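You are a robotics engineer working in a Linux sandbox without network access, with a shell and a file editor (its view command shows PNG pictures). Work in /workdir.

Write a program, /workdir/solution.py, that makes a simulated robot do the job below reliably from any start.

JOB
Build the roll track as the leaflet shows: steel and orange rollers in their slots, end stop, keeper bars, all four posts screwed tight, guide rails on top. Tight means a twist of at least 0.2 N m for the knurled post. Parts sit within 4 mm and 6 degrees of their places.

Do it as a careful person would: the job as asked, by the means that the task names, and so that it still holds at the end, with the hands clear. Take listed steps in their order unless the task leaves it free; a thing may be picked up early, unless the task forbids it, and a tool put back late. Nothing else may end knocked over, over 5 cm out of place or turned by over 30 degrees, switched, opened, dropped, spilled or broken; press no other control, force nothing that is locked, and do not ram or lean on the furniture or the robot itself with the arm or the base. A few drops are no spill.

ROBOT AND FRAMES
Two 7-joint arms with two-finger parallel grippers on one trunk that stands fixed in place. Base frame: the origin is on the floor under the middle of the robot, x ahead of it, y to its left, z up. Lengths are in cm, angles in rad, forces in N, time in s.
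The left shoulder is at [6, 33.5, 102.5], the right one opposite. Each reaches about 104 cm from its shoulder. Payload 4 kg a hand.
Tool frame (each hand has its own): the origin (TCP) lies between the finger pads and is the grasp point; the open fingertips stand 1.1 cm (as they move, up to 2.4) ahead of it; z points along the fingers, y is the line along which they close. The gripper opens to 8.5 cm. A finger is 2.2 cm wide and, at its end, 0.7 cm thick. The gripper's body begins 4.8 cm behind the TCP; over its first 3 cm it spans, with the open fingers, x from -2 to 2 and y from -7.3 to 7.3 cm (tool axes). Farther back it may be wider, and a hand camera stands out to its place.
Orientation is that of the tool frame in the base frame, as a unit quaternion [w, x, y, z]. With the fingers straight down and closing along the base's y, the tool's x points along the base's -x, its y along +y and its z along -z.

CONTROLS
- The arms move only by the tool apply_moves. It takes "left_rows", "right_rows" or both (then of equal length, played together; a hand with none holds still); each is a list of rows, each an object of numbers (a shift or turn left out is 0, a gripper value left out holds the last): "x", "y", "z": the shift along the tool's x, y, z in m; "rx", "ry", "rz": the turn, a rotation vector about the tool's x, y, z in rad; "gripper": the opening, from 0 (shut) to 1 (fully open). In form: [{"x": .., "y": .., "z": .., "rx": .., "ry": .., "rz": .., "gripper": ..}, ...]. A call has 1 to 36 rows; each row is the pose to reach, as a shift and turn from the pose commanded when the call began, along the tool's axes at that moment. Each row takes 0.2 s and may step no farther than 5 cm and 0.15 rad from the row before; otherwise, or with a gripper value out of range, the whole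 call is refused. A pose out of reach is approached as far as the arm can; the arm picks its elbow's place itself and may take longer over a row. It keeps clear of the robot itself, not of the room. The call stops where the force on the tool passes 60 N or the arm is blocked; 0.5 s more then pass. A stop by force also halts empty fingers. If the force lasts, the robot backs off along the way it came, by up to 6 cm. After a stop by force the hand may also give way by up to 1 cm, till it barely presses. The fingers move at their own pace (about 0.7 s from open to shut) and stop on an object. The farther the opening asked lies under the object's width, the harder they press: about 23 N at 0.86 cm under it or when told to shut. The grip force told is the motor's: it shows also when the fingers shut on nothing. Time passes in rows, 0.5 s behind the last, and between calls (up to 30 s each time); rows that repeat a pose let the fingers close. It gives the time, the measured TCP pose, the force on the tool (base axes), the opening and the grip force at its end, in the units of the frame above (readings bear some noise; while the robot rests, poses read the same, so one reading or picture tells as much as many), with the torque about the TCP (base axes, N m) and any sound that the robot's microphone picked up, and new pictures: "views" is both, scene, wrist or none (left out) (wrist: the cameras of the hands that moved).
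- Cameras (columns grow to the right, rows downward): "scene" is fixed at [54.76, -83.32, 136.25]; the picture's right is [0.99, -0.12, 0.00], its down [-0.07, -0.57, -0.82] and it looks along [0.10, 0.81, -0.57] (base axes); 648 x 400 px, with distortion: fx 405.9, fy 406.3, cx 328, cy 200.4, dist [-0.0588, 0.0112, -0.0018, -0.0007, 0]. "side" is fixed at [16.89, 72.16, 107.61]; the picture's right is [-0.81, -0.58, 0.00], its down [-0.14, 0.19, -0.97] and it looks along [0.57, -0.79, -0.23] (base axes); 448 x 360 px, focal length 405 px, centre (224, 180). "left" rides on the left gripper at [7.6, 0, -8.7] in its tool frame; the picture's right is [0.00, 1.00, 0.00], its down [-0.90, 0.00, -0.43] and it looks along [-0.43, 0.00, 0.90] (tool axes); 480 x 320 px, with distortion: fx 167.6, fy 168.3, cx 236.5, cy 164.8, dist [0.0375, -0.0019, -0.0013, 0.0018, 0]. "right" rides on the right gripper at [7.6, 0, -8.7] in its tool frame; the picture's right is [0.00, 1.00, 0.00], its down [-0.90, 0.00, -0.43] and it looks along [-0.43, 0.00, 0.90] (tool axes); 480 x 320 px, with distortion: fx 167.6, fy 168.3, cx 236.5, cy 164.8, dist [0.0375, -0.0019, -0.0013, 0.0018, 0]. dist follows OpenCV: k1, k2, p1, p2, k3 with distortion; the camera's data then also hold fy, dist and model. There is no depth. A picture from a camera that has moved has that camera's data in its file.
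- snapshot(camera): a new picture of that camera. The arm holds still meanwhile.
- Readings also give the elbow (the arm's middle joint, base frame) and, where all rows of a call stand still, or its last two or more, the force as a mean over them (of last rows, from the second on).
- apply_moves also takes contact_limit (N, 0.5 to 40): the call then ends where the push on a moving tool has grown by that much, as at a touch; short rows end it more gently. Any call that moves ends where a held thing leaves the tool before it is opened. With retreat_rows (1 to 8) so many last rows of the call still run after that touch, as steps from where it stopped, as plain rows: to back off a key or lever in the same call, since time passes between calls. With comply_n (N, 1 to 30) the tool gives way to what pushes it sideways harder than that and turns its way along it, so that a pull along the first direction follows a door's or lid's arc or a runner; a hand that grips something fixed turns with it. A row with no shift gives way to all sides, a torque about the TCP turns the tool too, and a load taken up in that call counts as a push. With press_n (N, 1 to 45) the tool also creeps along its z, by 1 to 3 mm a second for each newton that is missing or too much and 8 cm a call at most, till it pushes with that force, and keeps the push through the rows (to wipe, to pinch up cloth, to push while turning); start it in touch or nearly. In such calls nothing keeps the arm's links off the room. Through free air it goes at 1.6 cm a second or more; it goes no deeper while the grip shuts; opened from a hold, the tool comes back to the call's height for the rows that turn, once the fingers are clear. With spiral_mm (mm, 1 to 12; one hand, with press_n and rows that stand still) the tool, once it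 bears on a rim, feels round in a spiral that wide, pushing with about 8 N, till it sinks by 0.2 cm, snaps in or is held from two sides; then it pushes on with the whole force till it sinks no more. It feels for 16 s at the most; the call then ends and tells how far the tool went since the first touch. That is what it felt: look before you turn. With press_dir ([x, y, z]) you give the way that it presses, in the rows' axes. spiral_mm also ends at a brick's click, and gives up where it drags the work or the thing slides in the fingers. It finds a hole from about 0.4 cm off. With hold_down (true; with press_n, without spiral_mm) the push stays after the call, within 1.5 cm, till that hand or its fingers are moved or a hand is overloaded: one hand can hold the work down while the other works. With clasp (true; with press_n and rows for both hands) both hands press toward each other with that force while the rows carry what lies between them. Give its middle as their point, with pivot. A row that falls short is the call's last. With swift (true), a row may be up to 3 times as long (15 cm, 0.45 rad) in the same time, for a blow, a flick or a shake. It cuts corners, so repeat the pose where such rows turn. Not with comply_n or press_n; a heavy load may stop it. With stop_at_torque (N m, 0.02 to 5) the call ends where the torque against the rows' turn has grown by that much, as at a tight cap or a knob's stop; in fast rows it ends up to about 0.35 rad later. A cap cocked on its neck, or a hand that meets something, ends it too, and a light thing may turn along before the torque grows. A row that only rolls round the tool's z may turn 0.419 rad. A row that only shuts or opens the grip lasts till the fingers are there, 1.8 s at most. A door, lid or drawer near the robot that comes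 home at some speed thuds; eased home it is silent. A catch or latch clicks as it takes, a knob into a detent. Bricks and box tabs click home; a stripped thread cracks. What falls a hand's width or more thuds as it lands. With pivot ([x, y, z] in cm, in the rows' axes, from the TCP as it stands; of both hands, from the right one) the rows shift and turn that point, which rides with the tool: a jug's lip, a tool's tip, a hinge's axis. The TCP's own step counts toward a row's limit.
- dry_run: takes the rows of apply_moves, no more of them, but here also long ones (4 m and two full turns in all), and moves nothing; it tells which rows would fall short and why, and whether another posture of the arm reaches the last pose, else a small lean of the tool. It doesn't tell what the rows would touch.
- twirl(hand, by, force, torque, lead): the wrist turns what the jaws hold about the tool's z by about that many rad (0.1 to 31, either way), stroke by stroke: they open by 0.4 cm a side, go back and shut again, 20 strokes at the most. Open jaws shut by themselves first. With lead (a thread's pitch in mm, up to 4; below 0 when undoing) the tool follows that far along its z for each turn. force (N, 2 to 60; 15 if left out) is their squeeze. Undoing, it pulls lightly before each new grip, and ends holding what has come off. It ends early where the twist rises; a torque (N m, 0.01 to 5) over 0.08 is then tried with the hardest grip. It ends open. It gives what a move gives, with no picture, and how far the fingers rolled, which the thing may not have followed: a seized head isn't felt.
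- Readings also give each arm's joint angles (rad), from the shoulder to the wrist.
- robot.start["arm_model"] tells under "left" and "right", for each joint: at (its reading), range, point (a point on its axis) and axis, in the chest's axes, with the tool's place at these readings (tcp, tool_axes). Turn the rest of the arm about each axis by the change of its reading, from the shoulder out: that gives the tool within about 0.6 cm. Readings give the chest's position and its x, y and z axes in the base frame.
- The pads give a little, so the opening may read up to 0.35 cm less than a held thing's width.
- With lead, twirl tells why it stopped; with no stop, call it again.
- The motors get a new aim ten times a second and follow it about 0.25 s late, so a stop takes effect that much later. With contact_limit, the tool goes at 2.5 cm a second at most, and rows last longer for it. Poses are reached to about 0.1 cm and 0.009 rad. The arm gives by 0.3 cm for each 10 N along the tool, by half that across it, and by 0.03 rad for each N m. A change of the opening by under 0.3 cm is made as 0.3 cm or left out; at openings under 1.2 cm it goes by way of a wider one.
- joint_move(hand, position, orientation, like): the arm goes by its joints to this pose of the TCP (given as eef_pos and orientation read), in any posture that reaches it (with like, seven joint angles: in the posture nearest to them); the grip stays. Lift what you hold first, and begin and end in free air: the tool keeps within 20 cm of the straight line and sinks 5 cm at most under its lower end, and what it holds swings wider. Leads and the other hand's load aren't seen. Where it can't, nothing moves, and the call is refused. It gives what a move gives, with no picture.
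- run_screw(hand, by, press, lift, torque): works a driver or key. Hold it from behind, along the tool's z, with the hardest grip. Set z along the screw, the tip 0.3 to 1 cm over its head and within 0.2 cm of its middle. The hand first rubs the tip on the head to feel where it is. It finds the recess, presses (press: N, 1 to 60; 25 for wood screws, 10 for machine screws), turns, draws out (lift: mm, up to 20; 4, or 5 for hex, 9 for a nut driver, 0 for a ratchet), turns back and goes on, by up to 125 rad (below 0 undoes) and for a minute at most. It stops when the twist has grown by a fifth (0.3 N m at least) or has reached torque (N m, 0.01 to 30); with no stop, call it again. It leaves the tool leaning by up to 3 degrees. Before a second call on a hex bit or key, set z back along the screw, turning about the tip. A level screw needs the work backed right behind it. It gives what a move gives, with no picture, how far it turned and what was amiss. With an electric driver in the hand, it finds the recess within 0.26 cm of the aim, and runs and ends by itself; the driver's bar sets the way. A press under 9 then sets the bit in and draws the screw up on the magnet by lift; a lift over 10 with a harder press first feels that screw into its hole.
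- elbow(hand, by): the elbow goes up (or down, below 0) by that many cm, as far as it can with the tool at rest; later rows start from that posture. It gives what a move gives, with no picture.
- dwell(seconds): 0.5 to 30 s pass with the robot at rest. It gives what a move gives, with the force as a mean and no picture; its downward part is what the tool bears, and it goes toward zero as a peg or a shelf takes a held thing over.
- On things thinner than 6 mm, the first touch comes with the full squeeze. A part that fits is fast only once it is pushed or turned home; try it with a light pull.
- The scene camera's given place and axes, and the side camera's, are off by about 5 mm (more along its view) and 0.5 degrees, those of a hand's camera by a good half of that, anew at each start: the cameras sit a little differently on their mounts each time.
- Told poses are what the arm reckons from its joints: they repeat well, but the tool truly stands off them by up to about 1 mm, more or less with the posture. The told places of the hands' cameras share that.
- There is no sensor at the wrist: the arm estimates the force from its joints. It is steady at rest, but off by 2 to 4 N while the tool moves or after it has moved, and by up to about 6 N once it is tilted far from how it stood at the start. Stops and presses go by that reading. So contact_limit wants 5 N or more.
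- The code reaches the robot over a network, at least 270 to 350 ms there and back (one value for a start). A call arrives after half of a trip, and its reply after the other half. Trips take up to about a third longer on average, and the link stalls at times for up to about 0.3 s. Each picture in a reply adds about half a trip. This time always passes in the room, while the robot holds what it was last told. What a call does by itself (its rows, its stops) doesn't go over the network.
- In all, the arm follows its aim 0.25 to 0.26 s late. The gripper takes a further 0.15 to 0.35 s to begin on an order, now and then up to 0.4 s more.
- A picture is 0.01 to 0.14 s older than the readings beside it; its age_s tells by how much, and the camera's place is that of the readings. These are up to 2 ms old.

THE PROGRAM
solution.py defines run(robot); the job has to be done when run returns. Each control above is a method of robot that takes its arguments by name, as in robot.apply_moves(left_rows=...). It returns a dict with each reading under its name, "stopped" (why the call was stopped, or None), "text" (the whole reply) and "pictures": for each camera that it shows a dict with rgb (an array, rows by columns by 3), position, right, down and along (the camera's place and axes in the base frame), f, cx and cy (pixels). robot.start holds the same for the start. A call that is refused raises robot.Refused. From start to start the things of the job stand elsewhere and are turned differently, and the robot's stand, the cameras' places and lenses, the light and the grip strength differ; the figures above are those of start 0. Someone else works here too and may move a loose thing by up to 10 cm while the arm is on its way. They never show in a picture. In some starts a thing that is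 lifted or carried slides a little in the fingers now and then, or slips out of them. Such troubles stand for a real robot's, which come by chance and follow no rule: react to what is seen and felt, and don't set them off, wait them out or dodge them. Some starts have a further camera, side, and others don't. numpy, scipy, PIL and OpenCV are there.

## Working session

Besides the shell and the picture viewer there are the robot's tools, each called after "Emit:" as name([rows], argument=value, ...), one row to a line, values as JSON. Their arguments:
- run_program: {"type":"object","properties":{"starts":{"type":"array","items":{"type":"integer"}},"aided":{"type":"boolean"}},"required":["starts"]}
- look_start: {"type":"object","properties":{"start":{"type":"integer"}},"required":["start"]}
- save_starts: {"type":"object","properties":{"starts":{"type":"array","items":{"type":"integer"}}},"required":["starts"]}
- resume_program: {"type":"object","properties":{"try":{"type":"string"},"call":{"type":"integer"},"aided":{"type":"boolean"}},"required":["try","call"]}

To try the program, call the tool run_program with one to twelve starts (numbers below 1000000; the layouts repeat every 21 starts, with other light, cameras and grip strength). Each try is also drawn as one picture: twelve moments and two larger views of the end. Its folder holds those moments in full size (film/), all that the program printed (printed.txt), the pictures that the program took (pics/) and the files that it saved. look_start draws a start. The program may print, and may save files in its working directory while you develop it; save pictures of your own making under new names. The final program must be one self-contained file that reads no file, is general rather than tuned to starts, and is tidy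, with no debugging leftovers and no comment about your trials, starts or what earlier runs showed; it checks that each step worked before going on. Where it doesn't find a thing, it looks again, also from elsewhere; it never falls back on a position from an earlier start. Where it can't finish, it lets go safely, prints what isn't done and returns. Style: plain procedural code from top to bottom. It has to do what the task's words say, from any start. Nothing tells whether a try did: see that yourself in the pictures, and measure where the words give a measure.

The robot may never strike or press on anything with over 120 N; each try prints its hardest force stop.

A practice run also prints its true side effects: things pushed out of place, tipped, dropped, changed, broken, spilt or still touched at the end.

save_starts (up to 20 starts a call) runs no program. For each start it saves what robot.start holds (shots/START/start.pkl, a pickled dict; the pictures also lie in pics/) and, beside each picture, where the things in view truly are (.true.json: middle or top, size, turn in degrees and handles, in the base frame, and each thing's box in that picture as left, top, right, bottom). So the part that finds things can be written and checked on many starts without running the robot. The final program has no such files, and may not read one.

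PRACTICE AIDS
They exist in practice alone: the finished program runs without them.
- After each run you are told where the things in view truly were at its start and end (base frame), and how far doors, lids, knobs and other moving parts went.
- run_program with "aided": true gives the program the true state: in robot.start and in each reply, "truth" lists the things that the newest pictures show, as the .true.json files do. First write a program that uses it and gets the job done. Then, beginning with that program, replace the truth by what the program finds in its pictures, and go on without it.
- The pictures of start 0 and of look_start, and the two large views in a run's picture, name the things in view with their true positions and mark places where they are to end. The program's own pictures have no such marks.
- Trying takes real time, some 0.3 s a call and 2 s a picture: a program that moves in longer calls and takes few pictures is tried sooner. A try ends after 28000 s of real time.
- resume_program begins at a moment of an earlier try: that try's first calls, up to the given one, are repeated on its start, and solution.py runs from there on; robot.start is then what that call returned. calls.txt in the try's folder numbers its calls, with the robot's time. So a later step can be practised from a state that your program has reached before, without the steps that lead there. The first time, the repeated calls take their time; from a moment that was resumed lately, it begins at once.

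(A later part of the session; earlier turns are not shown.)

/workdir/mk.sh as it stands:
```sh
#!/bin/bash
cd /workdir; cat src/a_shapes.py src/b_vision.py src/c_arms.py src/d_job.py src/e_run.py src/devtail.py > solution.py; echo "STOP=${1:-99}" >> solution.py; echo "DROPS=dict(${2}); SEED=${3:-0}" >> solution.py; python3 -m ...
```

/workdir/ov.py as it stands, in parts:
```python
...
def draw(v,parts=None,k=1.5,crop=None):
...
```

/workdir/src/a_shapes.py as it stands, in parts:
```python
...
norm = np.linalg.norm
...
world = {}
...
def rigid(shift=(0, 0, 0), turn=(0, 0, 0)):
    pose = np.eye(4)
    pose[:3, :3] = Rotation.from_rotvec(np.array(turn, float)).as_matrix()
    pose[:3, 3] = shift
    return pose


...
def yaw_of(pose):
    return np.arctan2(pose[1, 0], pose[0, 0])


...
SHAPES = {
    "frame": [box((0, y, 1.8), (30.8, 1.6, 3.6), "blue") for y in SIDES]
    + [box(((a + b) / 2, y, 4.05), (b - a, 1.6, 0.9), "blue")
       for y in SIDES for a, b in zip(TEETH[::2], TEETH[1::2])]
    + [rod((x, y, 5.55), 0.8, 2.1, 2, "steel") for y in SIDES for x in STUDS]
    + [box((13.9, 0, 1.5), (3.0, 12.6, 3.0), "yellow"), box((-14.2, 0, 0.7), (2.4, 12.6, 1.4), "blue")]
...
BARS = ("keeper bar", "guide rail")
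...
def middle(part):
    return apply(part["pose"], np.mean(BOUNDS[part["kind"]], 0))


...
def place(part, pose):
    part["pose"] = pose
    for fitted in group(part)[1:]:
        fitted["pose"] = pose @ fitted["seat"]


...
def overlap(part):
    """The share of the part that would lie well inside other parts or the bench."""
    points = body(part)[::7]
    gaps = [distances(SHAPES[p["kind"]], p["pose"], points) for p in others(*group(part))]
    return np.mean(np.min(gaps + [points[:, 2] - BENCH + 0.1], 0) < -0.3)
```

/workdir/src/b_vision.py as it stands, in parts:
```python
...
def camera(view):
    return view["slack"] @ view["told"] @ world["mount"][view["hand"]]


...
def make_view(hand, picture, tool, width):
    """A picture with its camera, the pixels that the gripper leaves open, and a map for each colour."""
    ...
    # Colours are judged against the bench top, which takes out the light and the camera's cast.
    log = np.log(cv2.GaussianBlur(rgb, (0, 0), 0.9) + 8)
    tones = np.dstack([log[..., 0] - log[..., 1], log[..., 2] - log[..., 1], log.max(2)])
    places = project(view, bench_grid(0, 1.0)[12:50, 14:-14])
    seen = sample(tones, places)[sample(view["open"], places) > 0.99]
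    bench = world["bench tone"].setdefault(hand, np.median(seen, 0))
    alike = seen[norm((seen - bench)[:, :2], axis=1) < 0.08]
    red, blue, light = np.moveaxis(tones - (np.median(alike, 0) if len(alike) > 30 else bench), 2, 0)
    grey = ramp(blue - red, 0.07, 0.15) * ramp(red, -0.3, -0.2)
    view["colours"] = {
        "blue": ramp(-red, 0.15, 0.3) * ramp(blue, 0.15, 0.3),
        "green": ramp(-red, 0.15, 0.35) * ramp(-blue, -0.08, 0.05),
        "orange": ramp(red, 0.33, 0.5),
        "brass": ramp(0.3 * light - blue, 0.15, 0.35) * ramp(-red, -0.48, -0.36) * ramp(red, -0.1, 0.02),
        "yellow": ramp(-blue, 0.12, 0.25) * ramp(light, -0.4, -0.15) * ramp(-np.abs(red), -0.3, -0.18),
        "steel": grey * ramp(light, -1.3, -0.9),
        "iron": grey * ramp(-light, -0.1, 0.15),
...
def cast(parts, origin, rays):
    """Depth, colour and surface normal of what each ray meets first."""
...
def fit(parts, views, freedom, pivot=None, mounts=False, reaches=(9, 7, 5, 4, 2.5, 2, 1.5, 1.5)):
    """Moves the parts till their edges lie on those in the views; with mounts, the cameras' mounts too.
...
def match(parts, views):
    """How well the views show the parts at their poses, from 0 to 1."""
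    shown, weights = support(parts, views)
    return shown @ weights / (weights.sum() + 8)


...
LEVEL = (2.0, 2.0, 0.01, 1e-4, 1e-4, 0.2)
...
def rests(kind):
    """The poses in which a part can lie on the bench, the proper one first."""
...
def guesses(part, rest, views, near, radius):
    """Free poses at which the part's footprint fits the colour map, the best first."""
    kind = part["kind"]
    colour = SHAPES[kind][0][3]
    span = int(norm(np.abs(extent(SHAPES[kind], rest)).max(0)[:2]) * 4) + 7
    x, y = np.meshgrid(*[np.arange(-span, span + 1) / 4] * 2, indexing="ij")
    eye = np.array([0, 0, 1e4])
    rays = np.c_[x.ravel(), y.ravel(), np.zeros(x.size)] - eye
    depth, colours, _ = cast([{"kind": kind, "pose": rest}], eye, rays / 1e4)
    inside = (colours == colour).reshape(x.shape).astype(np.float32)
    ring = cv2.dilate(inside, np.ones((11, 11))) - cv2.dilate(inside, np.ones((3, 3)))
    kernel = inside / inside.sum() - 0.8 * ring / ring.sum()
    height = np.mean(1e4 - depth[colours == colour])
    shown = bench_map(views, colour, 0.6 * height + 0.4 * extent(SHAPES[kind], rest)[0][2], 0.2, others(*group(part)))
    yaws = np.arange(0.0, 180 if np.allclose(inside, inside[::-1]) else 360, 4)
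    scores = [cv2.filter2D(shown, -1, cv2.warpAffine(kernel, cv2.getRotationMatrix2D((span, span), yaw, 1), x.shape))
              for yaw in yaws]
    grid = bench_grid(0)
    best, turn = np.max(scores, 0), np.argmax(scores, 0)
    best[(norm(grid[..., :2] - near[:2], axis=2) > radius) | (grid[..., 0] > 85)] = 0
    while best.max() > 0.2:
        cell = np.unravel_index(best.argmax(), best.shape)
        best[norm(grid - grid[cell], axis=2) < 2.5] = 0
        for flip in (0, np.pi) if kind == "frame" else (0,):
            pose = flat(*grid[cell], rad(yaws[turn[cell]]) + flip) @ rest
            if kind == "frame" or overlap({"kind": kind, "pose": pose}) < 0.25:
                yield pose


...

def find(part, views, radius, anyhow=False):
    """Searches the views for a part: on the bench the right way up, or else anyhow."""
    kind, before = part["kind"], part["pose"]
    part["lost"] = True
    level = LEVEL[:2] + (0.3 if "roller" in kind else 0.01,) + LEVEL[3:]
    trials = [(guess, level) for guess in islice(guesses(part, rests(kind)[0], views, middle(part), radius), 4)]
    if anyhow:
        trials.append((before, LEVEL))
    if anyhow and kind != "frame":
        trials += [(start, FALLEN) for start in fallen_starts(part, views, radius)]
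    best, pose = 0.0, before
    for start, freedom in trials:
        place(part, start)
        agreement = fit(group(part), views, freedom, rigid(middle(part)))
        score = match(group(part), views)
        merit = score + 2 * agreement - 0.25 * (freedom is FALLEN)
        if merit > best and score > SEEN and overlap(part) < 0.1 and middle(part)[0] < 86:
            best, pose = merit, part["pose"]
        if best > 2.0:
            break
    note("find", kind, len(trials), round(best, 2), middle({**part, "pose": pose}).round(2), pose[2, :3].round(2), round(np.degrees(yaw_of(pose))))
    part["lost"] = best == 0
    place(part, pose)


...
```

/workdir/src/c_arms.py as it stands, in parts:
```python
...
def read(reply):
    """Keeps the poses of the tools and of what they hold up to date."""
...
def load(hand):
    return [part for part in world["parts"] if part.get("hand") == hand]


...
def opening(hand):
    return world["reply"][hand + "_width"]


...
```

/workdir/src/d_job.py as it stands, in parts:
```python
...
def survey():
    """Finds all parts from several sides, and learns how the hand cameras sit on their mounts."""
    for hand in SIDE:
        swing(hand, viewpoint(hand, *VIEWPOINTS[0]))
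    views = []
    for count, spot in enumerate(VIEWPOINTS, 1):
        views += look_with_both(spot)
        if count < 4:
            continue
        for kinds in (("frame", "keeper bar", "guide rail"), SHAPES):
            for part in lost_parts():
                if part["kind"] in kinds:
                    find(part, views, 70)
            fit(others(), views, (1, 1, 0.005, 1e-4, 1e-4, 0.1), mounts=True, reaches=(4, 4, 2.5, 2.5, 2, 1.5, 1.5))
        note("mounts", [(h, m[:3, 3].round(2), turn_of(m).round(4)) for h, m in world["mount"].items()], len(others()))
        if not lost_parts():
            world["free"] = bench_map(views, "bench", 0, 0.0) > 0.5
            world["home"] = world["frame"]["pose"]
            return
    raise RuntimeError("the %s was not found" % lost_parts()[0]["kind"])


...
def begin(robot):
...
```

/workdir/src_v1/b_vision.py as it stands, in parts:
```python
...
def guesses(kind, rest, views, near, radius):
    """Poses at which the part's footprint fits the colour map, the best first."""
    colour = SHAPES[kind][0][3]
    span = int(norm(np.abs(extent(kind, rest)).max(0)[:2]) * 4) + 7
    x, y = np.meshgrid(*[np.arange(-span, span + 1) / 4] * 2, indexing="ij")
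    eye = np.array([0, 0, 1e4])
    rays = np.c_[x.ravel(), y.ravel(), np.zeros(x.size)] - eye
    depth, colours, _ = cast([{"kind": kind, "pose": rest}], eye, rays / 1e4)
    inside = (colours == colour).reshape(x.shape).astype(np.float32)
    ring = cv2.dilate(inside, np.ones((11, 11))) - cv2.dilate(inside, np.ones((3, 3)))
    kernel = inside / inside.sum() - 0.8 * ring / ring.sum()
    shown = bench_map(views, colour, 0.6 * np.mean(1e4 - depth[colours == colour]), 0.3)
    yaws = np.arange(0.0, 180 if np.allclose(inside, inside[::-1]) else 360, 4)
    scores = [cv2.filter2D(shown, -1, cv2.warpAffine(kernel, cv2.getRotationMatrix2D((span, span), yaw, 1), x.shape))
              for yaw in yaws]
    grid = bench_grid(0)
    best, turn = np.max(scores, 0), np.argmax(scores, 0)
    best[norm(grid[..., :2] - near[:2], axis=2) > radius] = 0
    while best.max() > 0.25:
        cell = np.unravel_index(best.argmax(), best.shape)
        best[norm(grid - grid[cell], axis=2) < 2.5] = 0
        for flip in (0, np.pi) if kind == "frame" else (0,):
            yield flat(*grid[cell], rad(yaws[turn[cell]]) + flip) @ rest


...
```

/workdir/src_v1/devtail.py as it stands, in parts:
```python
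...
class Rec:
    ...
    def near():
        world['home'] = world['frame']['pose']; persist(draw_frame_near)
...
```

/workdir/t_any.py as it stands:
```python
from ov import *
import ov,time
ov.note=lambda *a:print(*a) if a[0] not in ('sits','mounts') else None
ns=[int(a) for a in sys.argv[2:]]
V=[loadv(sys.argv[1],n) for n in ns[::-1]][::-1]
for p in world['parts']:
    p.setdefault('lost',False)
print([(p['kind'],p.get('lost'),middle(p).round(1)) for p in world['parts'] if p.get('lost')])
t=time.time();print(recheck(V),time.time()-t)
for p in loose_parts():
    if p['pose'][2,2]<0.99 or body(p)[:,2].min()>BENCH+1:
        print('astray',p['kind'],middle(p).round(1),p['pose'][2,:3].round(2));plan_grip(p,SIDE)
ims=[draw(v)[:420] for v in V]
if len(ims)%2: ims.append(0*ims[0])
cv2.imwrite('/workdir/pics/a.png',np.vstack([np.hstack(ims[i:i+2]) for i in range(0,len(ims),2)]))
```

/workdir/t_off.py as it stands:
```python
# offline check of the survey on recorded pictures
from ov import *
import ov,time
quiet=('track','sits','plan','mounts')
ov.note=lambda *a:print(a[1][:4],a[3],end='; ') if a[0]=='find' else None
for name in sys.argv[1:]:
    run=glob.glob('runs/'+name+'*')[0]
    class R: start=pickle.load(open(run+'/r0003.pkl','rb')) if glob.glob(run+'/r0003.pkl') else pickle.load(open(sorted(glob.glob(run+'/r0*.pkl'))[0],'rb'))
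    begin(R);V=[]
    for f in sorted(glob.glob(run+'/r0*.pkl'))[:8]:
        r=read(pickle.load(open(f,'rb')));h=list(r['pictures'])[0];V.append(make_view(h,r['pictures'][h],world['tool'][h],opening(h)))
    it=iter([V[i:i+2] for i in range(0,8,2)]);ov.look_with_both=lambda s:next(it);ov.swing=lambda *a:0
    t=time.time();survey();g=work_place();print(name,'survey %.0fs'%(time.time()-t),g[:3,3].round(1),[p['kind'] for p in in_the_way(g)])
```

```bash
cd /workdir && grep -n "^find end\|^mounts\|== step 1 " runs/012_start4/log.txt | cut -c1-170; cat > t_dbg.py <<'EOF'
from ov import *
import ov,time
ov.note=lambda *a:None
name=sys.argv[1];kind=sys.argv[2]
run=glob.glob('runs/'+name+'*')[0]
class R: start=pickle.load(open(sorted(glob.glob(run+'/r0*.pkl'))[0],'rb'))
begin(R);V=[]
for f in sorted(glob.glob(run+'/r0*.pkl'))[:8]:
    r=read(pickle.load(open(f,'rb')));h=list(r['pictures'])[0];V.append(make_view(h,r['pictures'][h],world['tool'][h],opening(h)))
it=iter([V[i:i+2] for i in range(0,8,2)]);ov.look_with_both=lambda s:next(it);ov.swing=lambda *a:0
try: survey()
except StopIteration: pass
for p in [q for q in world['parts'] if q['kind']==kind]:
  keep=p['pose'];p['lost']=True
  for g in list(islice(guesses(p,rests(kind)[0],V,middle(p),70),4)):
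    place(p,g);a=fit([p],V,LEVEL,rigid(middle(p)));print(g[:3,3].round(1),round(np.degrees(yaw_of(g))),middle(p).round(2),round(np.degrees(yaw_of(p['pose']))),round(a,2),round(match([p],V),2),overlap(p))
  p['pose']=keep;p['lost']=False
print([(p['kind'][:4],round(match([p],V),2)) for p in world['parts']])
ims=[]
for v in V[1::2]:
    im=draw(v)[:400];c=v['colours'];m=np.dstack([c['iron'],c['steel'],c['dark']]).clip(0,1)*255
    ims.append(np.hstack([im,cv2.resize(m.astype('u1'),None,fx=1.5,fy=1.5)[:400]]))
cv2.imwrite('/workdir/pics/a.png',cv2.resize(np.vstack(ims),None,fx=.8,fy=.8))
EOF
python3 t_dbg.py 012_start4 "end stop"
```

```text
52:find end stop [0.75, 0.86] [ 86.88 -39.52  74.  ] [-0. -0.  1.]
71:mounts [('left', array([0.24, 0.1 , 0.02]), array([-0.0011,  0.0003, -0.0024])), ('right', array([-0.01,  0.26, -0.1 ]), array([-0.0018, -0.0022, -0.0007]))] 15
72:== step 1 near after call 14
[ 85.  -38.5  74. ] 148 [ 86.8  -39.63  76.5 ] 149 0.77 0.86 0.0
[41.2 12.2 74. ] 0 [41.75 12.27 76.5 ] 7 0.17 0.41 0.0
[ 82.8 -37.2  74. ] 148 [ 81.8  -36.46  76.5 ] 147 0.18 0.33 0.0
[ 40.  -12.2  74. ] 0 [ 38.7  -10.78  76.5 ] -12 0.07 0.31 0.0
[('fram', np.float64(0.91)), ('stee', np.float64(0.75)), ('stee', np.float64(0.83)), ('stee', np.float64(0.62)), ('oran', np.float64(0.84)), ('oran', np.float64(0.83)), ('end ', np.float64(0.06)), ('keep', np.float64(0.98)), ('keep', np.float64(0.97)), ('guid', np.float64(0.98)), ('guid', np.float64(0.98)), ('post', np.float64(0.72)), ('post', np.float64(0.67)), ('post', np.float64(0.91)), ('post', np.float64(0.81))]
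```

View /workdir/pics/a.png

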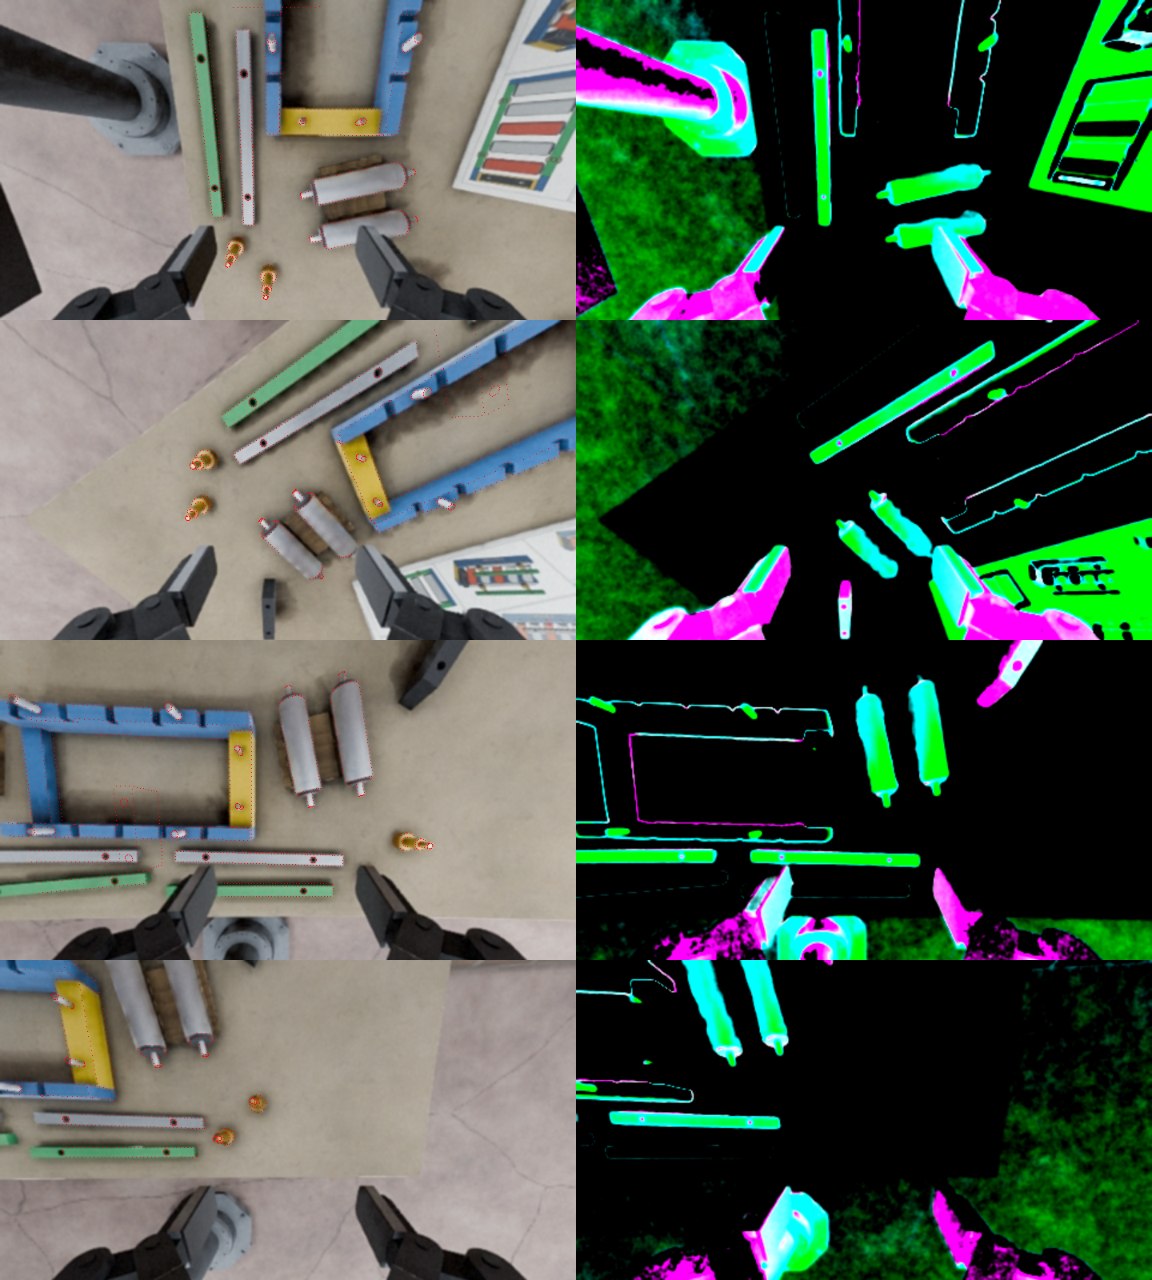

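```bash
cd /workdir && python3 - <<'EOF'
s=open('/workdir/src/b_vision.py').read()
s=s.replace('''    best[(norm(grid[..., :2] - near[:2], axis=2) > radius) | (grid[..., 0] > 85)] = 0
''','''    best[norm(grid[..., :2] - near[:2], axis=2) > radius] = 0
''')
s=s.replace('''    best, pose = 0.0, before
''','''    best, pose = 1.1 if anyhow else 0.0, before
''')
s=s.replace(''' and overlap(part) < 0.1 and middle(part)[0] < 86:''',''' and overlap(part) < 0.1:''')
s=s.replace('''    part["lost"] = best == 0
''','''    part["lost"] = pose is before
''')
open('/workdir/src/b_vision.py','w').write(s)
EOF
python3 t_any.py 014_start30 62 64 | grep -v "^track\|^along"; python3 t_dbg.py 014_start40 "end stop"; python3 t_dbg.py 014_start40 "steel roller" | head -12;  python3 - <<'EOF'
import json,glob
for f in glob.glob('/workdir/shots/19/pics/*scene.true.json')+glob.glob('/workdir/shots/19/*scene.true.json'):
    d=json.load(open(f));d=d if isinstance(d,list) else d.get('things',d)
    print([(t.get('name'),t.get('middle')) for t in d if 'stop' in t.get('name','') or 'steel' in t.get('name','')])
EOF
```

```text
[('keeper bar', True, array([64.4, 38.2, 83. ]))]
find keeper bar 58 2.08 [63.68 32.47 76.53] [-0.18  0.1   0.98] 129
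find steel roller 32 1.1 [75.63 23.96 76.31] [0. 0. 1.] 176
True 9.647709131240845
astray keeper bar [63.7 32.5 76.5] [-0.18  0.1   0.98]
plan keeper bar left -1.44 3.2 [62.11 34.78 78.37] -50 None
[ 70.5 -42.   74. ] 144 [ 70.25 -41.29  76.5 ] 141 0.41 0.55 0.0
[ 41.2 -12.2  74. ] 0 [ 40.98 -12.1   76.5 ] -6 0.25 0.42 0.0
[41.2 12.8 74. ] 0 [40.93 12.84 76.5 ] 6 0.1 0.29 0.0
[ 68.5 -40.2  74. ] 140 [ 68.3  -39.56  76.5 ] 146 0.34 0.29 0.0
[('fram', np.float64(0.92)), ('stee', np.float64(0.65)), ('stee', np.float64(0.66)), ('stee', np.float64(0.57)), ('oran', np.float64(0.87)), ('oran', np.float64(0.72)), ('end ', np.float64(0.56)), ('keep', np.float64(0.97)), ('keep', np.float64(0.96)), ('guid', np.float64(0.98)), ('guid', np.float64(0.98)), ('post', np.float64(0.63)), ('post', np.float64(0.81)), ('post', np.float64(0.9)), ('post', np.float64(0.78))]
[75.8 21.  76.4] 168 [75.82 21.14 76.35] 169 0.69 0.65 0.0
[97.2 28.5 76.4] 12 [96.45 28.37 76.35] 10 0.1 0.12 0.0
[99.8 28.8 76.4] 0 [100.42  27.51  76.35] -13 0.2 0.2 0.0
[93.2 14.8 76.4] 84 [93.51 14.48 76.35] 83 0.23 0.28 0.0
[ 78.  -24.   76.4] 4 [ 78.24 -23.79  76.35] 7 0.68 0.66 0.0
[97.2 28.5 76.4] 12 [96.45 28.37 76.35] 10 0.1 0.12 0.0
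[99.8 28.8 76.4] 0 [100.42  27.51  76.35] -13 0.2 0.2 0.0
[ 80.5 -23.8  76.4] 12 [ 79.76 -23.67  76.35] 12 0.22 0.35 0.0
[ 78.5 -31.2  76.4] 4 [ 79.05 -30.8   76.35] 6 0.52 0.58 0.0
[97.2 28.5 76.4] 12 [96.45 28.37 76.35] 10 0.1 0.12 0.0
[99.8 28.8 76.4] 0 [100.42  27.51  76.35] -13 0.2 0.2 0.0
[ 76.  -31.2  76.4] 0 [ 76.64 -31.4   76.35] -2 0.14 0.22 0.0
[('steel roller', None), ('steel roller', None), ('steel roller', None), ('end stop', None)]
```

View /workdir/pics/a.png

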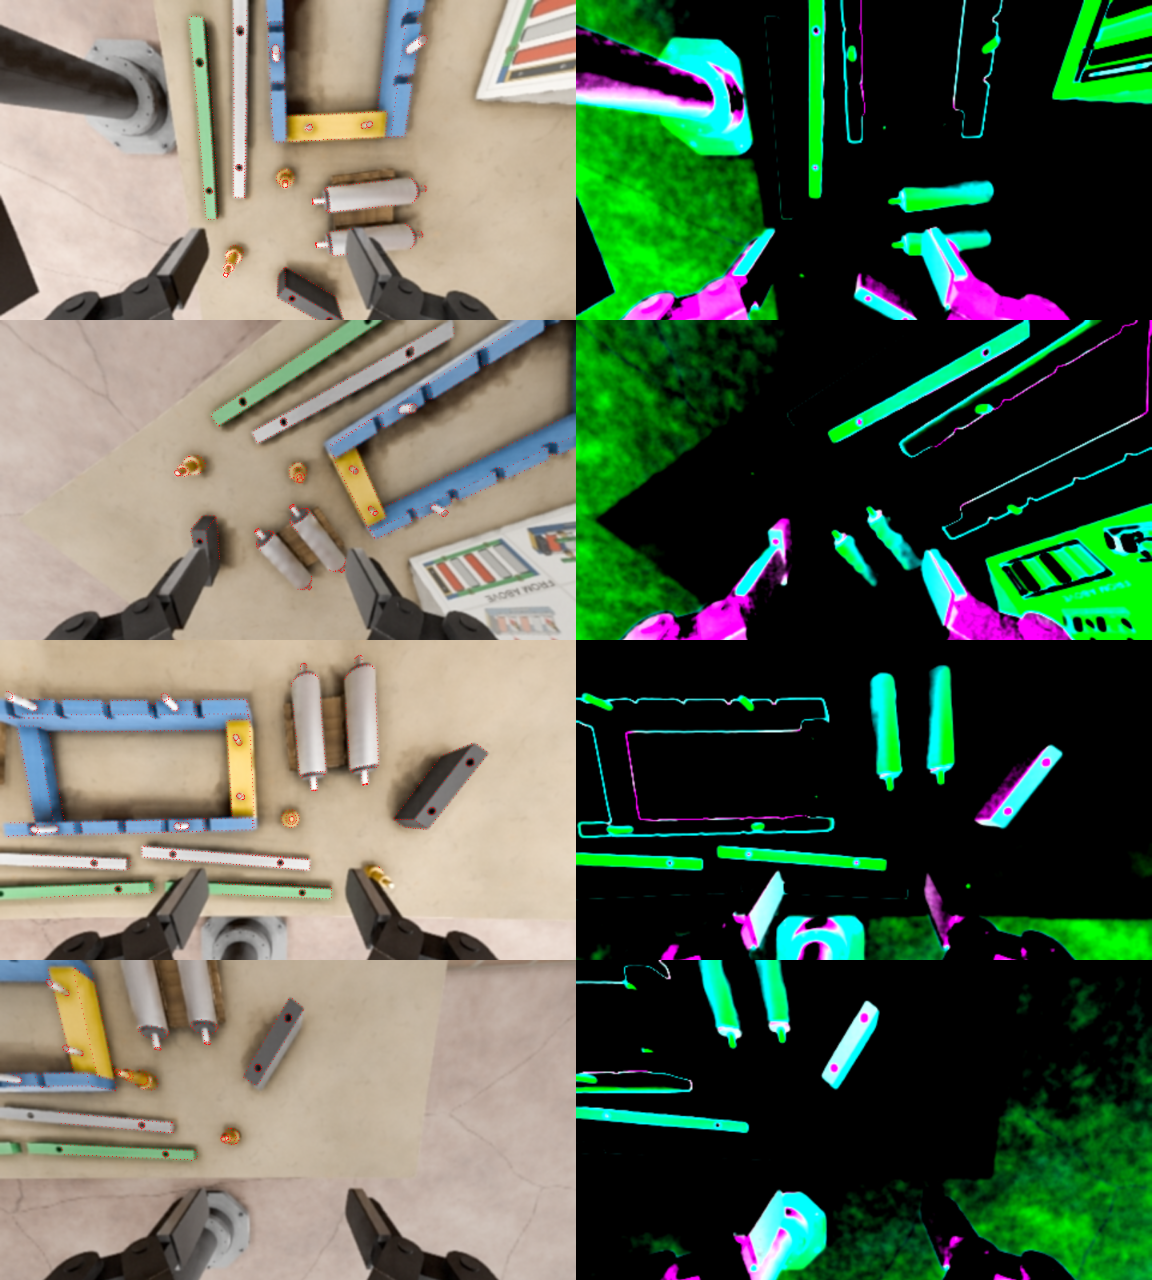

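```bash
cd /workdir && cat > t_stat.py <<'EOF'
from ov import *
import ov
ov.note=lambda *a:None
out={}
for run in sorted(glob.glob('runs/01[124]*')+glob.glob('runs/007*')):
    if not glob.glob(run+'/cp01.pkl') or len(glob.glob(run+'/r0*.pkl'))<8: continue
    world.clear();w=pickle.load(open(run+'/cp01.pkl','rb'))[2];world.update(w);world['bench tone']={}
    S={}
    try:
      for f in sorted(glob.glob(run+'/r0*.pkl'))[:8]:
        r=read(pickle.load(open(f,'rb')));h=list(r['pictures'])[0];v=make_view(h,r['pictures'][h],world['tool'][h],opening(h))
        rgb=r['pictures'][h]['rgb'].astype(np.float32)
        log=np.log(cv2.GaussianBlur(rgb,(0,0),0.9)+8);tones=np.dstack([log[...,0]-log[...,1],log[...,2]-log[...,1],log.max(2)])
        b=tones[(v['colours']['bench']>.9)&(v['open']>.9)];b=np.median(b,0);tones-=b
        yy,xx=np.mgrid[:320,:480];K=np.array([[v['focal'][0],0,v['centre'][0]],[0,v['focal'][1],v['centre'][1]],[0,0,1]])
        u=cv2.undistortPoints(np.c_[xx.ravel(),yy.ravel()].astype('f8')[:,None],K,np.array(v['dist'],float))[:,0]
        C=camera(v);rays=np.c_[u,np.ones(len(u))]@C[:3,:3].T;rays/=norm(rays,axis=1)[:,None]
        d,c,n=cast(world['parts'],C[:3,3],rays);c=c.reshape(320,480);n=np.abs(n[:,2]).reshape(320,480);d=d.reshape(320,480)
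        er=lambda m:(cv2.erode(m.astype('u1'),np.ones((5,5)))>0)&(v['open']>.9)
        iron=c=='iron'
        near=cv2.dilate(iron.astype('u1'),np.ones((19,19)))>0
        for k,m in dict(top=er(iron&(n>.5)),side=er(iron&(n<.5)),shadow=er(c=='')&near&(tones[...,2]<-.3),flank=er(c=='steel')&(n<.6)).items(): S.setdefault(k,[]).append(tones[m])
    except Exception as e: print(run,e);continue
    txt=''
    for k in S:
        t=np.vstack(S[k])
        if len(t)>5: txt+=' | %s b-r %.2f..%.2f L %.2f..%.2f'%(k,*np.percentile(t[:,1]-t[:,0],[15,85]),*np.percentile(t[:,2],[15,85]))
    print(run[-7:],'b-r %.2f'%(b[1]-b[0]),txt)
EOF
python3 t_stat.py
```

```text
_start1 b-r -0.26  | top b-r 0.27..0.31 L -0.86..-0.70 | side b-r 0.21..0.26 L -1.66..-1.41 | shadow b-r -0.12..-0.09 L -0.56..-0.33 | flank b-r -0.04..0.30 L -0.36..0.09
start15 b-r -0.24  | top b-r 0.18..0.21 L -0.76..-0.62 | side b-r 0.10..0.16 L -1.56..-1.31 | shadow b-r -0.19..-0.15 L -0.52..-0.32 | flank b-r -0.08..0.25 L -0.24..0.09
start17 b-r -0.28  | top b-r 0.28..0.31 L -0.87..-0.63 | side b-r 0.15..0.20 L -1.91..-1.69 | shadow b-r -0.17..-0.12 L -0.84..-0.40 | flank b-r -0.13..0.27 L -0.35..0.09
_start2 b-r -0.11  | top b-r 0.26..0.27 L -0.64..-0.45 | side b-r 0.18..0.22 L -1.59..-1.33 | shadow b-r -0.16..-0.10 L -0.84..-0.38 | flank b-r -0.32..0.19 L -0.32..0.10
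_start4 b-r -0.17  | top b-r 0.31..0.34 L -0.90..-0.78 | side b-r 0.18..0.32 L -1.65..-1.32 | shadow b-r -0.24..-0.05 L -1.52..-0.41 | flank b-r -0.29..0.26 L -0.43..0.08
_start5 b-r -0.25  | top b-r 0.33..0.36 L -0.84..-0.56 | side b-r 0.23..0.28 L -1.87..-1.56 | shadow b-r -0.11..-0.06 L -0.73..-0.35 | flank b-r -0.24..0.30 L -0.43..0.12
_start6 b-r -0.31  | top b-r 0.32..0.36 L -0.91..-0.64 | side b-r 0.20..0.29 L -1.84..-1.53 | shadow b-r -0.11..-0.06 L -0.64..-0.34 | flank b-r -0.20..0.33 L -0.37..0.13
_start7 b-r -0.24  | top b-r 0.32..0.36 L -0.86..-0.68 | side b-r 0.26..0.33 L -1.84..-1.41 | shadow b-r -0.08..-0.05 L -0.61..-0.33 | flank b-r -0.03..0.29 L -0.32..0.12
start21 b-r -0.22  | top b-r 0.30..0.33 L -0.83..-0.65 | side b-r 0.24..0.30 L -1.73..-1.37 | shadow b-r -0.11..-0.07 L -0.62..-0.33 | flank b-r -0.20..0.29 L -0.28..0.11
start30 b-r -0.17  | top b-r 0.31..0.34 L -0.72..-0.53 | side b-r 0.22..0.30 L -1.79..-1.38 | shadow b-r -0.10..-0.06 L -0.81..-0.36 | flank b-r -0.24..0.25 L -0.33..0.12
start31 b-r -0.29  | top b-r 0.28..0.31 L -0.89..-0.67 | side b-r 0.18..0.25 L -1.87..-1.53 | shadow b-r -0.14..-0.10 L -0.68..-0.33 | flank b-r -0.08..0.33 L -0.43..0.15
start33 b-r -0.33  | top b-r 0.34..0.36 L -0.96..-0.65 | side b-r 0.20..0.28 L -1.97..-1.56 | shadow b-r -0.11..-0.03 L -1.12..-0.39 | flank b-r -0.23..0.30 L -0.44..-0.03
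start34 b-r -0.27  | top b-r 0.34..0.37 L -0.87..-0.60 | side b-r 0.21..0.30 L -1.99..-1.71 | shadow b-r -0.13..-0.06 L -0.89..-0.38 | flank b-r 0.06..0.33 L -0.40..0.14
start37 b-r -0.11  | top b-r 0.29..0.31 L -0.60..-0.35 | side b-r 0.23..0.26 L -1.37..-1.10 | shadow b-r -0.09..-0.07 L -0.48..-0.32 | flank b-r 0.03..0.23 L -0.34..0.17
start40 b-r -0.25  | top b-r 0.22..0.25 L -0.83..-0.60 | side b-r 0.05..0.12 L -1.72..-1.39 | shadow b-r -0.26..-0.18 L -0.92..-0.37 | flank b-r -0.36..0.26 L -0.34..-0.02
start41 b-r -0.23  | top b-r 0.27..0.31 L -0.81..-0.55 | side b-r 0.14..0.23 L -1.96..-1.57 | shadow b-r -0.17..-0.08 L -1.13..-0.40 | flank b-r 0.06..0.26 L -0.29..0.13
start51 b-r -0.26  | top b-r 0.27..0.30 L -0.86..-0.64 | side b-r 0.15..0.23 L -1.91..-1.43 | shadow b-r -0.17..-0.11 L -0.81..-0.36 | flank b-r -0.28..0.29 L -0.36..-0.02
start54 b-r -0.31  | top b-r 0.35..0.37 L -0.93..-0.64 | side b-r 0.23..0.30 L -2.01..-1.57 | shadow b-r -0.09..-0.02 L -1.17..-0.39 | flank b-r -0.26..0.27 L -0.38..0.02
start58 b-r -0.26  | top b-r 0.23..0.27 L -0.76..-0.54 | side b-r 0.15..0.20 L -1.46..-1.22 | shadow b-r -0.15..-0.12 L -0.49..-0.32 | flank b-r -0.14..0.27 L -0.35..0.10
start61 b-r -0.24  | top b-r 0.34..0.37 L -0.84..-0.64 | side b-r 0.20..0.27 L -1.88..-1.44 | shadow b-r -0.14..-0.07 L -1.09..-0.39 | flank b-r -0.22..0.29 L -0.40..0.03
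```

```bash
cd /workdir && sed -i 's/grey = ramp(blue - red, 0.07, 0.15)/grey = ramp(blue - red - 0.06 * light, 0.07, 0.15)/' src/b_vision.py && python3 t_dbg.py 014_start40 "end stop" | cut -c1-150 | head -4; python3 t_off.py 012_start4 012_start5 012_start6 012_start7 011_start15 011_start2 014_start40| cut -c1-200; ./mk.sh 99 "roller=.35,stop=.7,bar=.4,post=.3,rail=.4" 1; tail -3 solution.py
```

```text
[41.2 12.5 74. ] 0 [40.43 12.21 76.5 ] 7 0.21 0.47 0.0
[ 70.5 -40.8  74. ] 140 [ 70.44 -41.03  76.5 ] 146 0.77 0.85 0.0
[ 41.2 -12.   74. ] 0 [ 38.2  -11.66  76.5 ] 1 0.09 0.26 0.0
[ 72.5 -42.5  74. ] 132 [ 72.4  -42.37  76.5 ] 146 0.37 0.52 0.0
fram 1.61; keep 2.04; keep 1.87; guid 2.07; guid 2.06; stee 2.14; stee 2.25; stee 1.97; oran 2.18; oran 2.13; end  2.45; post 2.06; post 2.03; post 1.88; post 1.88; 012_start4 survey 14s [61.  -0.2 74
fram 1.56; keep 1.85; keep 1.62; guid 1.86; guid 1.8; stee 2.11; stee 1.96; stee 1.89; oran 2.28; oran 2.22; end  2.65; post 2.1; post 2.08; post 2.04; post 1.97; 012_start5 survey 14s [61.  -0.2 74. 
fram 1.46; keep 2.25; keep 1.89; guid 2.22; guid 1.83; stee 2.17; stee 2.05; stee 2.08; oran 2.24; oran 2.13; end  2.71; post 2.05; post 2.06; post 1.94; post 1.88; 012_start6 survey 14s [61.   0.2 74
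fram 1.39; keep 1.89; keep 1.83; guid 1.94; guid 1.46; stee 2.25; stee 2.2; stee 1.8; oran 1.92; oran 1.87; end  2.66; post 2.13; post 2.08; post 1.95; post 1.79; 012_start7 survey 15s [61.  -1.1 74. 
fram 1.48; keep 2.02; keep 1.63; guid 2.07; guid 1.87; stee 2.22; stee 2.03; stee 2.04; oran 2.22; oran 2.02; end  2.62; post 2.14; post 2.01; post 1.86; post 1.86; 011_start15 survey 14s [60.8  1.  7
fram 1.44; keep 1.94; keep 1.91; guid 1.95; guid 1.79; stee 1.94; stee 1.92; stee 1.92; oran 2.17; oran 2.11; end  2.47; post 2.12; post 2.04; post 1.98; post 1.51; 011_start2 survey 15s [60.8 -0.3 74
fram 1.02; keep 1.3; keep 1.16; guid 1.5; guid 1.36; stee 2.01; stee 2.03; stee 1.84; oran 2.23; oran 2.01; end  2.35; post 2.04; post 1.96; post 1.88; post 1.84; 014_start40 survey 15s [61.  -0.7 74.
        note(traceback.format_exc()); print(traceback.format_exc()[-200:])
STOP=99
DROPS=dict(roller=.35,stop=.7,bar=.4,post=.3,rail=.4); SEED=1
```

```bash
cd /workdir && python3 - <<'EOF'
s=open('/workdir/src/b_vision.py').read()
s=s.replace('def find(part, views, radius, anyhow=False):','def find(part, views, radius, anyhow=False, least=1.1):')
s=s.replace('best, pose = 1.1 if anyhow else 0.0, before','best, pose = least, before')
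open('/workdir/src/b_vision.py','w').write(s)
s=open('/workdir/src/d_job.py').read()
s=s.replace('''        for kinds in (("frame", "keeper bar", "guide rail"), SHAPES):''','''        for kinds, least in ((("frame",) + BARS, 0.7), (SHAPES, 1.1)):''')
s=s.replace('find(part, views, 70)','find(part, views, 70, least=least)')
open('/workdir/src/d_job.py','w').write(s)
EOF
python3 t_off.py 014_start40| cut -c1-200; ./mk.sh 99 "roller=.35,stop=.7,bar=.4,post=.3,rail=.4" 1
```

```text
fram 1.02; keep 1.3; keep 1.16; guid 1.5; guid 1.36; stee 2.01; stee 2.03; stee 1.84; oran 2.23; oran 2.01; end  2.35; post 2.04; post 1.96; post 1.88; post 1.84; 014_start40 survey 16s [61.  -0.7 74.
```

Emit:
run_program(starts=[40,9,10])

```text
start 40: the program ran to its end; ended at 1849 s after 464 calls; force stops 0; side effects: none; picture: runs/016_start40/film.png
truly, at the start (base frame, cm): track frame middle [72.6, -0.7, 77.3], turned -88.0 degrees; steel roller middle [75.9, 21.2, 76.4], turned -101.0 degrees; steel roller middle [79.1, -30.7, 76.4], turned -83.0 degrees; rubber brake roller middle [78.6, 34.9, 76.4], turned -101.0 degrees; steel roller middle [78.3, -23.7, 76.4], turned -83.0 degrees; rubber brake roller middle [77.2, 28.0, 76.4], turned -101.0 degrees; end stop middle [70.5, -40.9, 76.5], turned -124.0 degrees; keeper bar middle [60.3, 15.8, 74.4], turned -93.0 degrees; guide rail middle [55.8, 12.4, 74.6], turned -88.0 degrees; keeper bar middle [60.6, -11.8, 74.4], turned -94.0 degrees; guide rail middle [55.7, -15.2, 74.6], turned -92.0 degrees; knurled post middle [57.0, 33.8, 77.0], turned -119.0 degrees; knurled post middle [58.3, -34.0, 77.0], turned -81.0 degrees; knurled post middle [65.2, 32.6, 77.0], turned -72.0 degrees; knurled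 post middle [66.6, -21.3, 77.0], turned -100.0 degrees
truly, at the end (base frame, cm): track frame middle [71.1, -1.0, 77.3], turned -88.0 degrees; steel roller middle [70.4, 11.1, 78.0], turned -88.0 degrees; steel roller middle [71.0, -5.0, 78.0], turned -88.0 degrees; rubber brake roller middle [71.0, 0.3, 78.0], turned -88.0 degrees; steel roller middle [70.6, 5.7, 78.0], turned -88.0 degrees; rubber brake roller middle [71.2, -10.4, 78.0], turned -88.0 degrees; end stop middle [71.5, -14.9, 79.5], turned -88.0 degrees; keeper bar middle [78.1, 0.6, 78.9], turned -88.0 degrees; guide rail middle [78.0, 0.6, 84.4], turned -88.0 degrees; keeper bar middle [64.0, 0.0, 78.9], turned -88.0 degrees; guide rail middle [63.8, 0.0, 84.4], turned -88.0 degrees; knurled post middle [77.8, 8.7, 82.4], turned -171.0 degrees; knurled post middle [78.4, -7.5, 82.4], turned -38.0 degrees; knurled post middle [63.6, 8.2, 82.4], turned -127.0 degrees; knurled post middle [64.2, -8.0, 82.4], turned -95.0 degrees; long roller rack middle [77.2, 28.0, 74.5], turned -101.0 degrees
The roll track is built.

start 9: the program ran to its end; ended at 1997 s after 463 calls; force stops 0; side effects: none; picture: runs/016_start9/film.png
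truly, at the start (base frame, cm): track frame middle [77.8, 0.0, 77.3], turned -80.0 degrees; steel roller middle [75.8, 23.8, 76.4], turned -94.0 degrees; steel roller middle [76.1, -31.2, 76.4], turned -84.0 degrees; rubber brake roller middle [76.8, 37.8, 76.4], turned -94.0 degrees; steel roller middle [75.4, -24.2, 76.4], turned -84.0 degrees; rubber brake roller middle [76.3, 30.8, 76.4], turned -94.0 degrees; end stop middle [72.0, -40.3, 76.5], turned -87.0 degrees; keeper bar middle [61.5, 12.3, 74.4], turned -92.0 degrees; guide rail middle [56.2, 17.5, 74.6], turned -87.0 degrees; keeper bar middle [63.3, -15.3, 74.4], turned -89.0 degrees; guide rail middle [55.0, -15.9, 74.6], turned -93.0 degrees; knurled post middle [57.4, 36.1, 77.0], turned -79.0 degrees; knurled post middle [56.7, -33.5, 77.0], turned -90.0 degrees; knurled post middle [62.4, 30.6, 77.0], turned -94.0 degrees; knurled post middle [61.4, -36.6, 77.0], turned -100.0 degrees; short roller rack middle [75.7, -27.5, 74.5], turned -84.0 degrees
truly, at the end (base frame, cm): track frame middle [55.8, 19.5, 77.2], turned -34.0 degrees; steel roller middle [45.7, 26.3, 77.7], turned 149.0 degrees; steel roller middle [59.1, 17.2, 77.9], turned -34.0 degrees; rubber brake roller middle [54.5, 20.1, 77.9], turned 146.0 degrees; steel roller middle [50.1, 23.2, 77.8], turned -34.0 degrees; rubber brake roller middle [63.6, 14.1, 78.0], turned -34.0 degrees; end stop middle [67.3, 11.7, 79.6], turned -34.0 degrees; keeper bar middle [58.6, 26.2, 78.9], turned -34.0 degrees; guide rail middle [66.1, 61.0, 74.6], turned 0.0 degrees; keeper bar middle [50.5, 14.4, 78.7], turned -34.0 degrees; guide rail middle [66.2, -60.9, 74.6], turned 180.0 degrees; knurled post middle [43.9, 18.9, 82.1],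 turned -90.0 degrees; knurled post middle [56.7, -33.5, 77.0], turned -90.0 degrees; knurled post middle [51.8, 30.7, 82.2], turned -87.0 degrees; knurled post middle [65.2, 21.6, 82.4], turned 18.0 degrees; long roller rack middle [76.3, 30.9, 74.5], turned -94.0 degrees
Stopped: the frame was not found. Not done: fit a steel roller, fit a steel roller, fit a steel roller, fit a orange roller, fit a orange roller, fit a end stop, fit a keeper bar, fit a keeper bar, fit a post, fit a post, fit a post, fit a post, fit a guide rail, fit a guide rail.

start 10: the program ran to its end; ended at 453 s after 147 calls; force stops 0; side effects: none; picture: runs/016_start10/film.png
truly, at the start (base frame, cm): track frame middle [76.7, -0.1, 77.3], turned -94.0 degrees; steel roller middle [73.2, 23.3, 76.4], turned -108.0 degrees; steel roller middle [78.1, -31.0, 76.4], turned -96.0 degrees; rubber brake roller middle [77.6, 36.6, 76.4], turned -108.0 degrees; steel roller middle [78.8, -24.0, 76.4], turned -96.0 degrees; rubber brake roller middle [75.4, 30.0, 76.4], turned -108.0 degrees; end stop middle [70.6, -39.8, 76.5], turned -80.0 degrees; keeper bar middle [61.5, 17.1, 74.4], turned -96.0 degrees; guide rail middle [55.2, 14.5, 74.6], turned -93.0 degrees; keeper bar middle [60.8, -9.7, 74.4], turned -89.0 degrees; guide rail middle [54.4, -18.8, 74.6], turned -92.0 degrees; knurled post middle [55.9, 31.5, 77.0], turned -80.0 degrees; knurled post middle [57.4, -35.1, 77.0], turned -54.0 degrees; knurled post middle [60.6, 36.9, 77.0], turned -61.0 degrees; knurled post middle [65.0, -33.0, 77.0], turned -102.0 degrees; short roller rack middle [78.5, -27.3, 74.5], turned -96.0 degrees
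truly, at the end (base frame, cm): track frame middle [62.0, -0.5, 77.3], turned -91.0 degrees; steel roller middle [62.3, 11.6, 78.0], turned -91.0 degrees; steel roller middle [78.1, -31.0, 76.4], turned -96.0 degrees; rubber brake roller middle [77.6, 36.6, 76.4], turned -108.0 degrees; steel roller middle [73.9, -10.2, 78.2], turned -87.0 degrees; rubber brake roller middle [75.4, 30.0, 76.4], turned -108.0 degrees; end stop middle [70.6, -39.8, 76.5], turned -80.0 degrees; keeper bar middle [66.0, 55.0, 74.4], turned 0.0 degrees; guide rail middle [66.1, 61.0, 74.6], turned 0.0 degrees; keeper bar middle [66.0, -55.0, 74.4], turned -180.0 degrees; guide rail middle [66.0, -60.9, 74.6], turned 180.0 degrees; knurled post middle [55.9, 31.5, 77.0], turned -80.0 degrees; knurled post middle [57.4, -35.1, 77.0], turned -54.0 degrees; knurled post middle [60.6, 36.9, 77.0], turned -61.0 degrees; knurled post middle [65.0, -33.0, 77.0], turned -102.0 degrees; long roller rack middle [75.5, 30.1, 74.5], turned -108.0 degrees
Stopped: the steel roller was not found. Not done: fit a steel roller, fit a steel roller, fit a orange roller, fit a orange roller, fit a end stop, fit a keeper bar, fit a keeper bar, fit a post, fit a post, fit a post, fit a post, fit a guide rail, fit a guide rail.
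```

```bash
cd /workdir; for s in 40 9 10; do echo "--- $s"; grep -n "SETBACK\|^find\|SLID\|DROP\|Trace" runs/016_start$s/log.txt | cut -c1-130 | tail -n +16 | head -40; done
```

```text
--- 40
116:find steel roller 32 1.95 [ 79.07 -30.77  76.36] [-0. -0.  1.] 7
189:DROP TEST steel roller 0.25 [ 74.3 -16.4  84.6]
192:SETBACK the steel roller slipped out of the fingers
199:find steel roller 32 1.93 [ 74.59 -18.32  75.91] [-0.  0.  1.] 18
357:DROP TEST end stop 0.9 [ 62.8 -17.7  85.3]
360:SETBACK the end stop slipped out of the fingers
367:find end stop 84 2.29 [ 62.46 -20.76  76.5 ] [ 0. -0.  1.] 35
621:SLID
626:SLID
697:DROP TEST guide rail 0.57 [ 59.8 -26.2  88.3]
700:SETBACK the guide rail slipped out of the fingers
707:find guide rail 94 2.57 [ 59.01 -26.98  74.6 ] [-0.  0.  1.] 40
--- 9
152:DROP TEST steel roller 0.58 [67.8 16.6 84.6]
155:SETBACK the steel roller slipped out of the fingers
162:find steel roller 32 2.12 [67.84 20.03 75.84] [-0. -0.  1.] 0
284:DROP TEST orange roller 0.89 [63.3  5.  84.6]
287:SETBACK the orange roller slipped out of the fingers
294:find orange roller 32 1.9 [62.85  0.19 79.78] [-0.1   0.02  0.99] 168
473:DROP TEST keeper bar 0.14 [ 64.6 -47.4  84.8]
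476:SETBACK the keeper bar slipped out of the fingers
483:find keeper bar 70 2.49 [ 64.58 -47.36  74.45] [-0.  0.  1.] 12
535:SETBACK the post slipped out of the fingers
542:find post 57 2.02 [65.5  17.01 77.  ] [0. 0. 1.] 0
556:SETBACK the post slipped out of the fingers
564:find post 62 2.08 [62.93 30.74 77.  ] [-0. -0.  1.] 0
678:SETBACK the fingers lost the post
686:find post 106 1.76 [67.66 10.03 82.46] [0.02 0.   1.  ] 36
701:SETBACK the post slipped out of the fingers
709:find post 106 1.69 [68.11  3.9  82.46] [ 0.   -0.02  1.  ] 36
712:find frame 3 1.96 [59.52  8.61 77.31] [-0.  0.  1.] -75
727:SETBACK the post slipped out of the fingers
735:find post 94 1.83 [65.2  21.59 82.51] [0.02 0.   1.  ] 39
737:find frame 1 1.1 [59.52  8.61 77.31] [-0.  0.  1.] -75
738:find steel roller 56 1.1 [60.58  4.69 78.02] [ 0. -0.  1.] 15
739:find steel roller 56 1.55 [45.66 26.38 77.63] [-0.  0.  1.] 56
740:find steel roller 56 1.1 [56.43 20.45 78.  ] [0. 0. 1.] 14
741:find orange roller 56 1.1 [61.94 -0.51 78.  ] [-0.  0.  1.] 15
742:find orange roller 56 1.7 [54.6  20.26 77.85] [ 0. -0.  1.] 56
743:find end stop 156 1.89 [67.28 11.68 79.55] [ 0.01 -0.01  1.  ] 56
744:find keeper bar 106 1.83 [58.59 26.2  78.94] [-0.01 -0.03  1.  ] 146
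745:find keeper bar 106 1.44 [50.95 14.09 79.04] [0.03 0.15 0.99] 145
747:find post 106 1.81 [51.8  30.71 82.26] [0.01 0.01 1.  ] 3
748:find post 23 1.1 [68.08  3.87 82.42] [-0.  0.  1.] -74
759:find frame 1 1.1 [59.52  8.61 77.31] [-0.  0.  1.] -75
760:find steel roller 56 1.68 [59.05 17.23 77.96] [ 0.   -0.09  1.  ] 56
761:find steel roller 56 1.15 [49.75 23.73 79.4 ] [-0.04  0.13  0.99] 58
762:find orange roller 56 1.98 [63.56 14.21 78.07] [0. 0. 1.] 56
763:find post 9 1.1 [68.08  3.87 82.42] [-0.  0.  1.] -74
764:find frame 1 1.1 [59.52  8.61 77.31] [-0.  0.  1.] -75
765:find post 106 1.73 [43.84 18.98 82.15] [0.   0.01 1.  ] -6
778:find frame 1 1.1 [59.52  8.61 77.31] [-0.  0.  1.] -75
779:find frame 1 1.1 [59.52  8.61 77.31] [-0.  0.  1.] -75
--- 10
187:DROP TEST steel roller 0.45 [ 71.4 -10.5  84.7]
190:SETBACK the steel roller slipped out of the fingers
197:find steel roller 32 1.1 [ 71.41 -10.47  84.66] [0. 0. 1.] 176
212:find steel roller 32 1.1 [ 71.41 -10.47  84.66] [0. 0. 1.] 176
213:find steel roller 32 1.1 [ 71.41 -10.47  84.66] [0. 0. 1.] 176
235:find steel roller 32 1.1 [ 71.41 -10.47  84.66] [0. 0. 1.] 176
236:find steel roller 32 1.1 [ 71.41 -10.47  84.66] [0. 0. 1.] 176
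```

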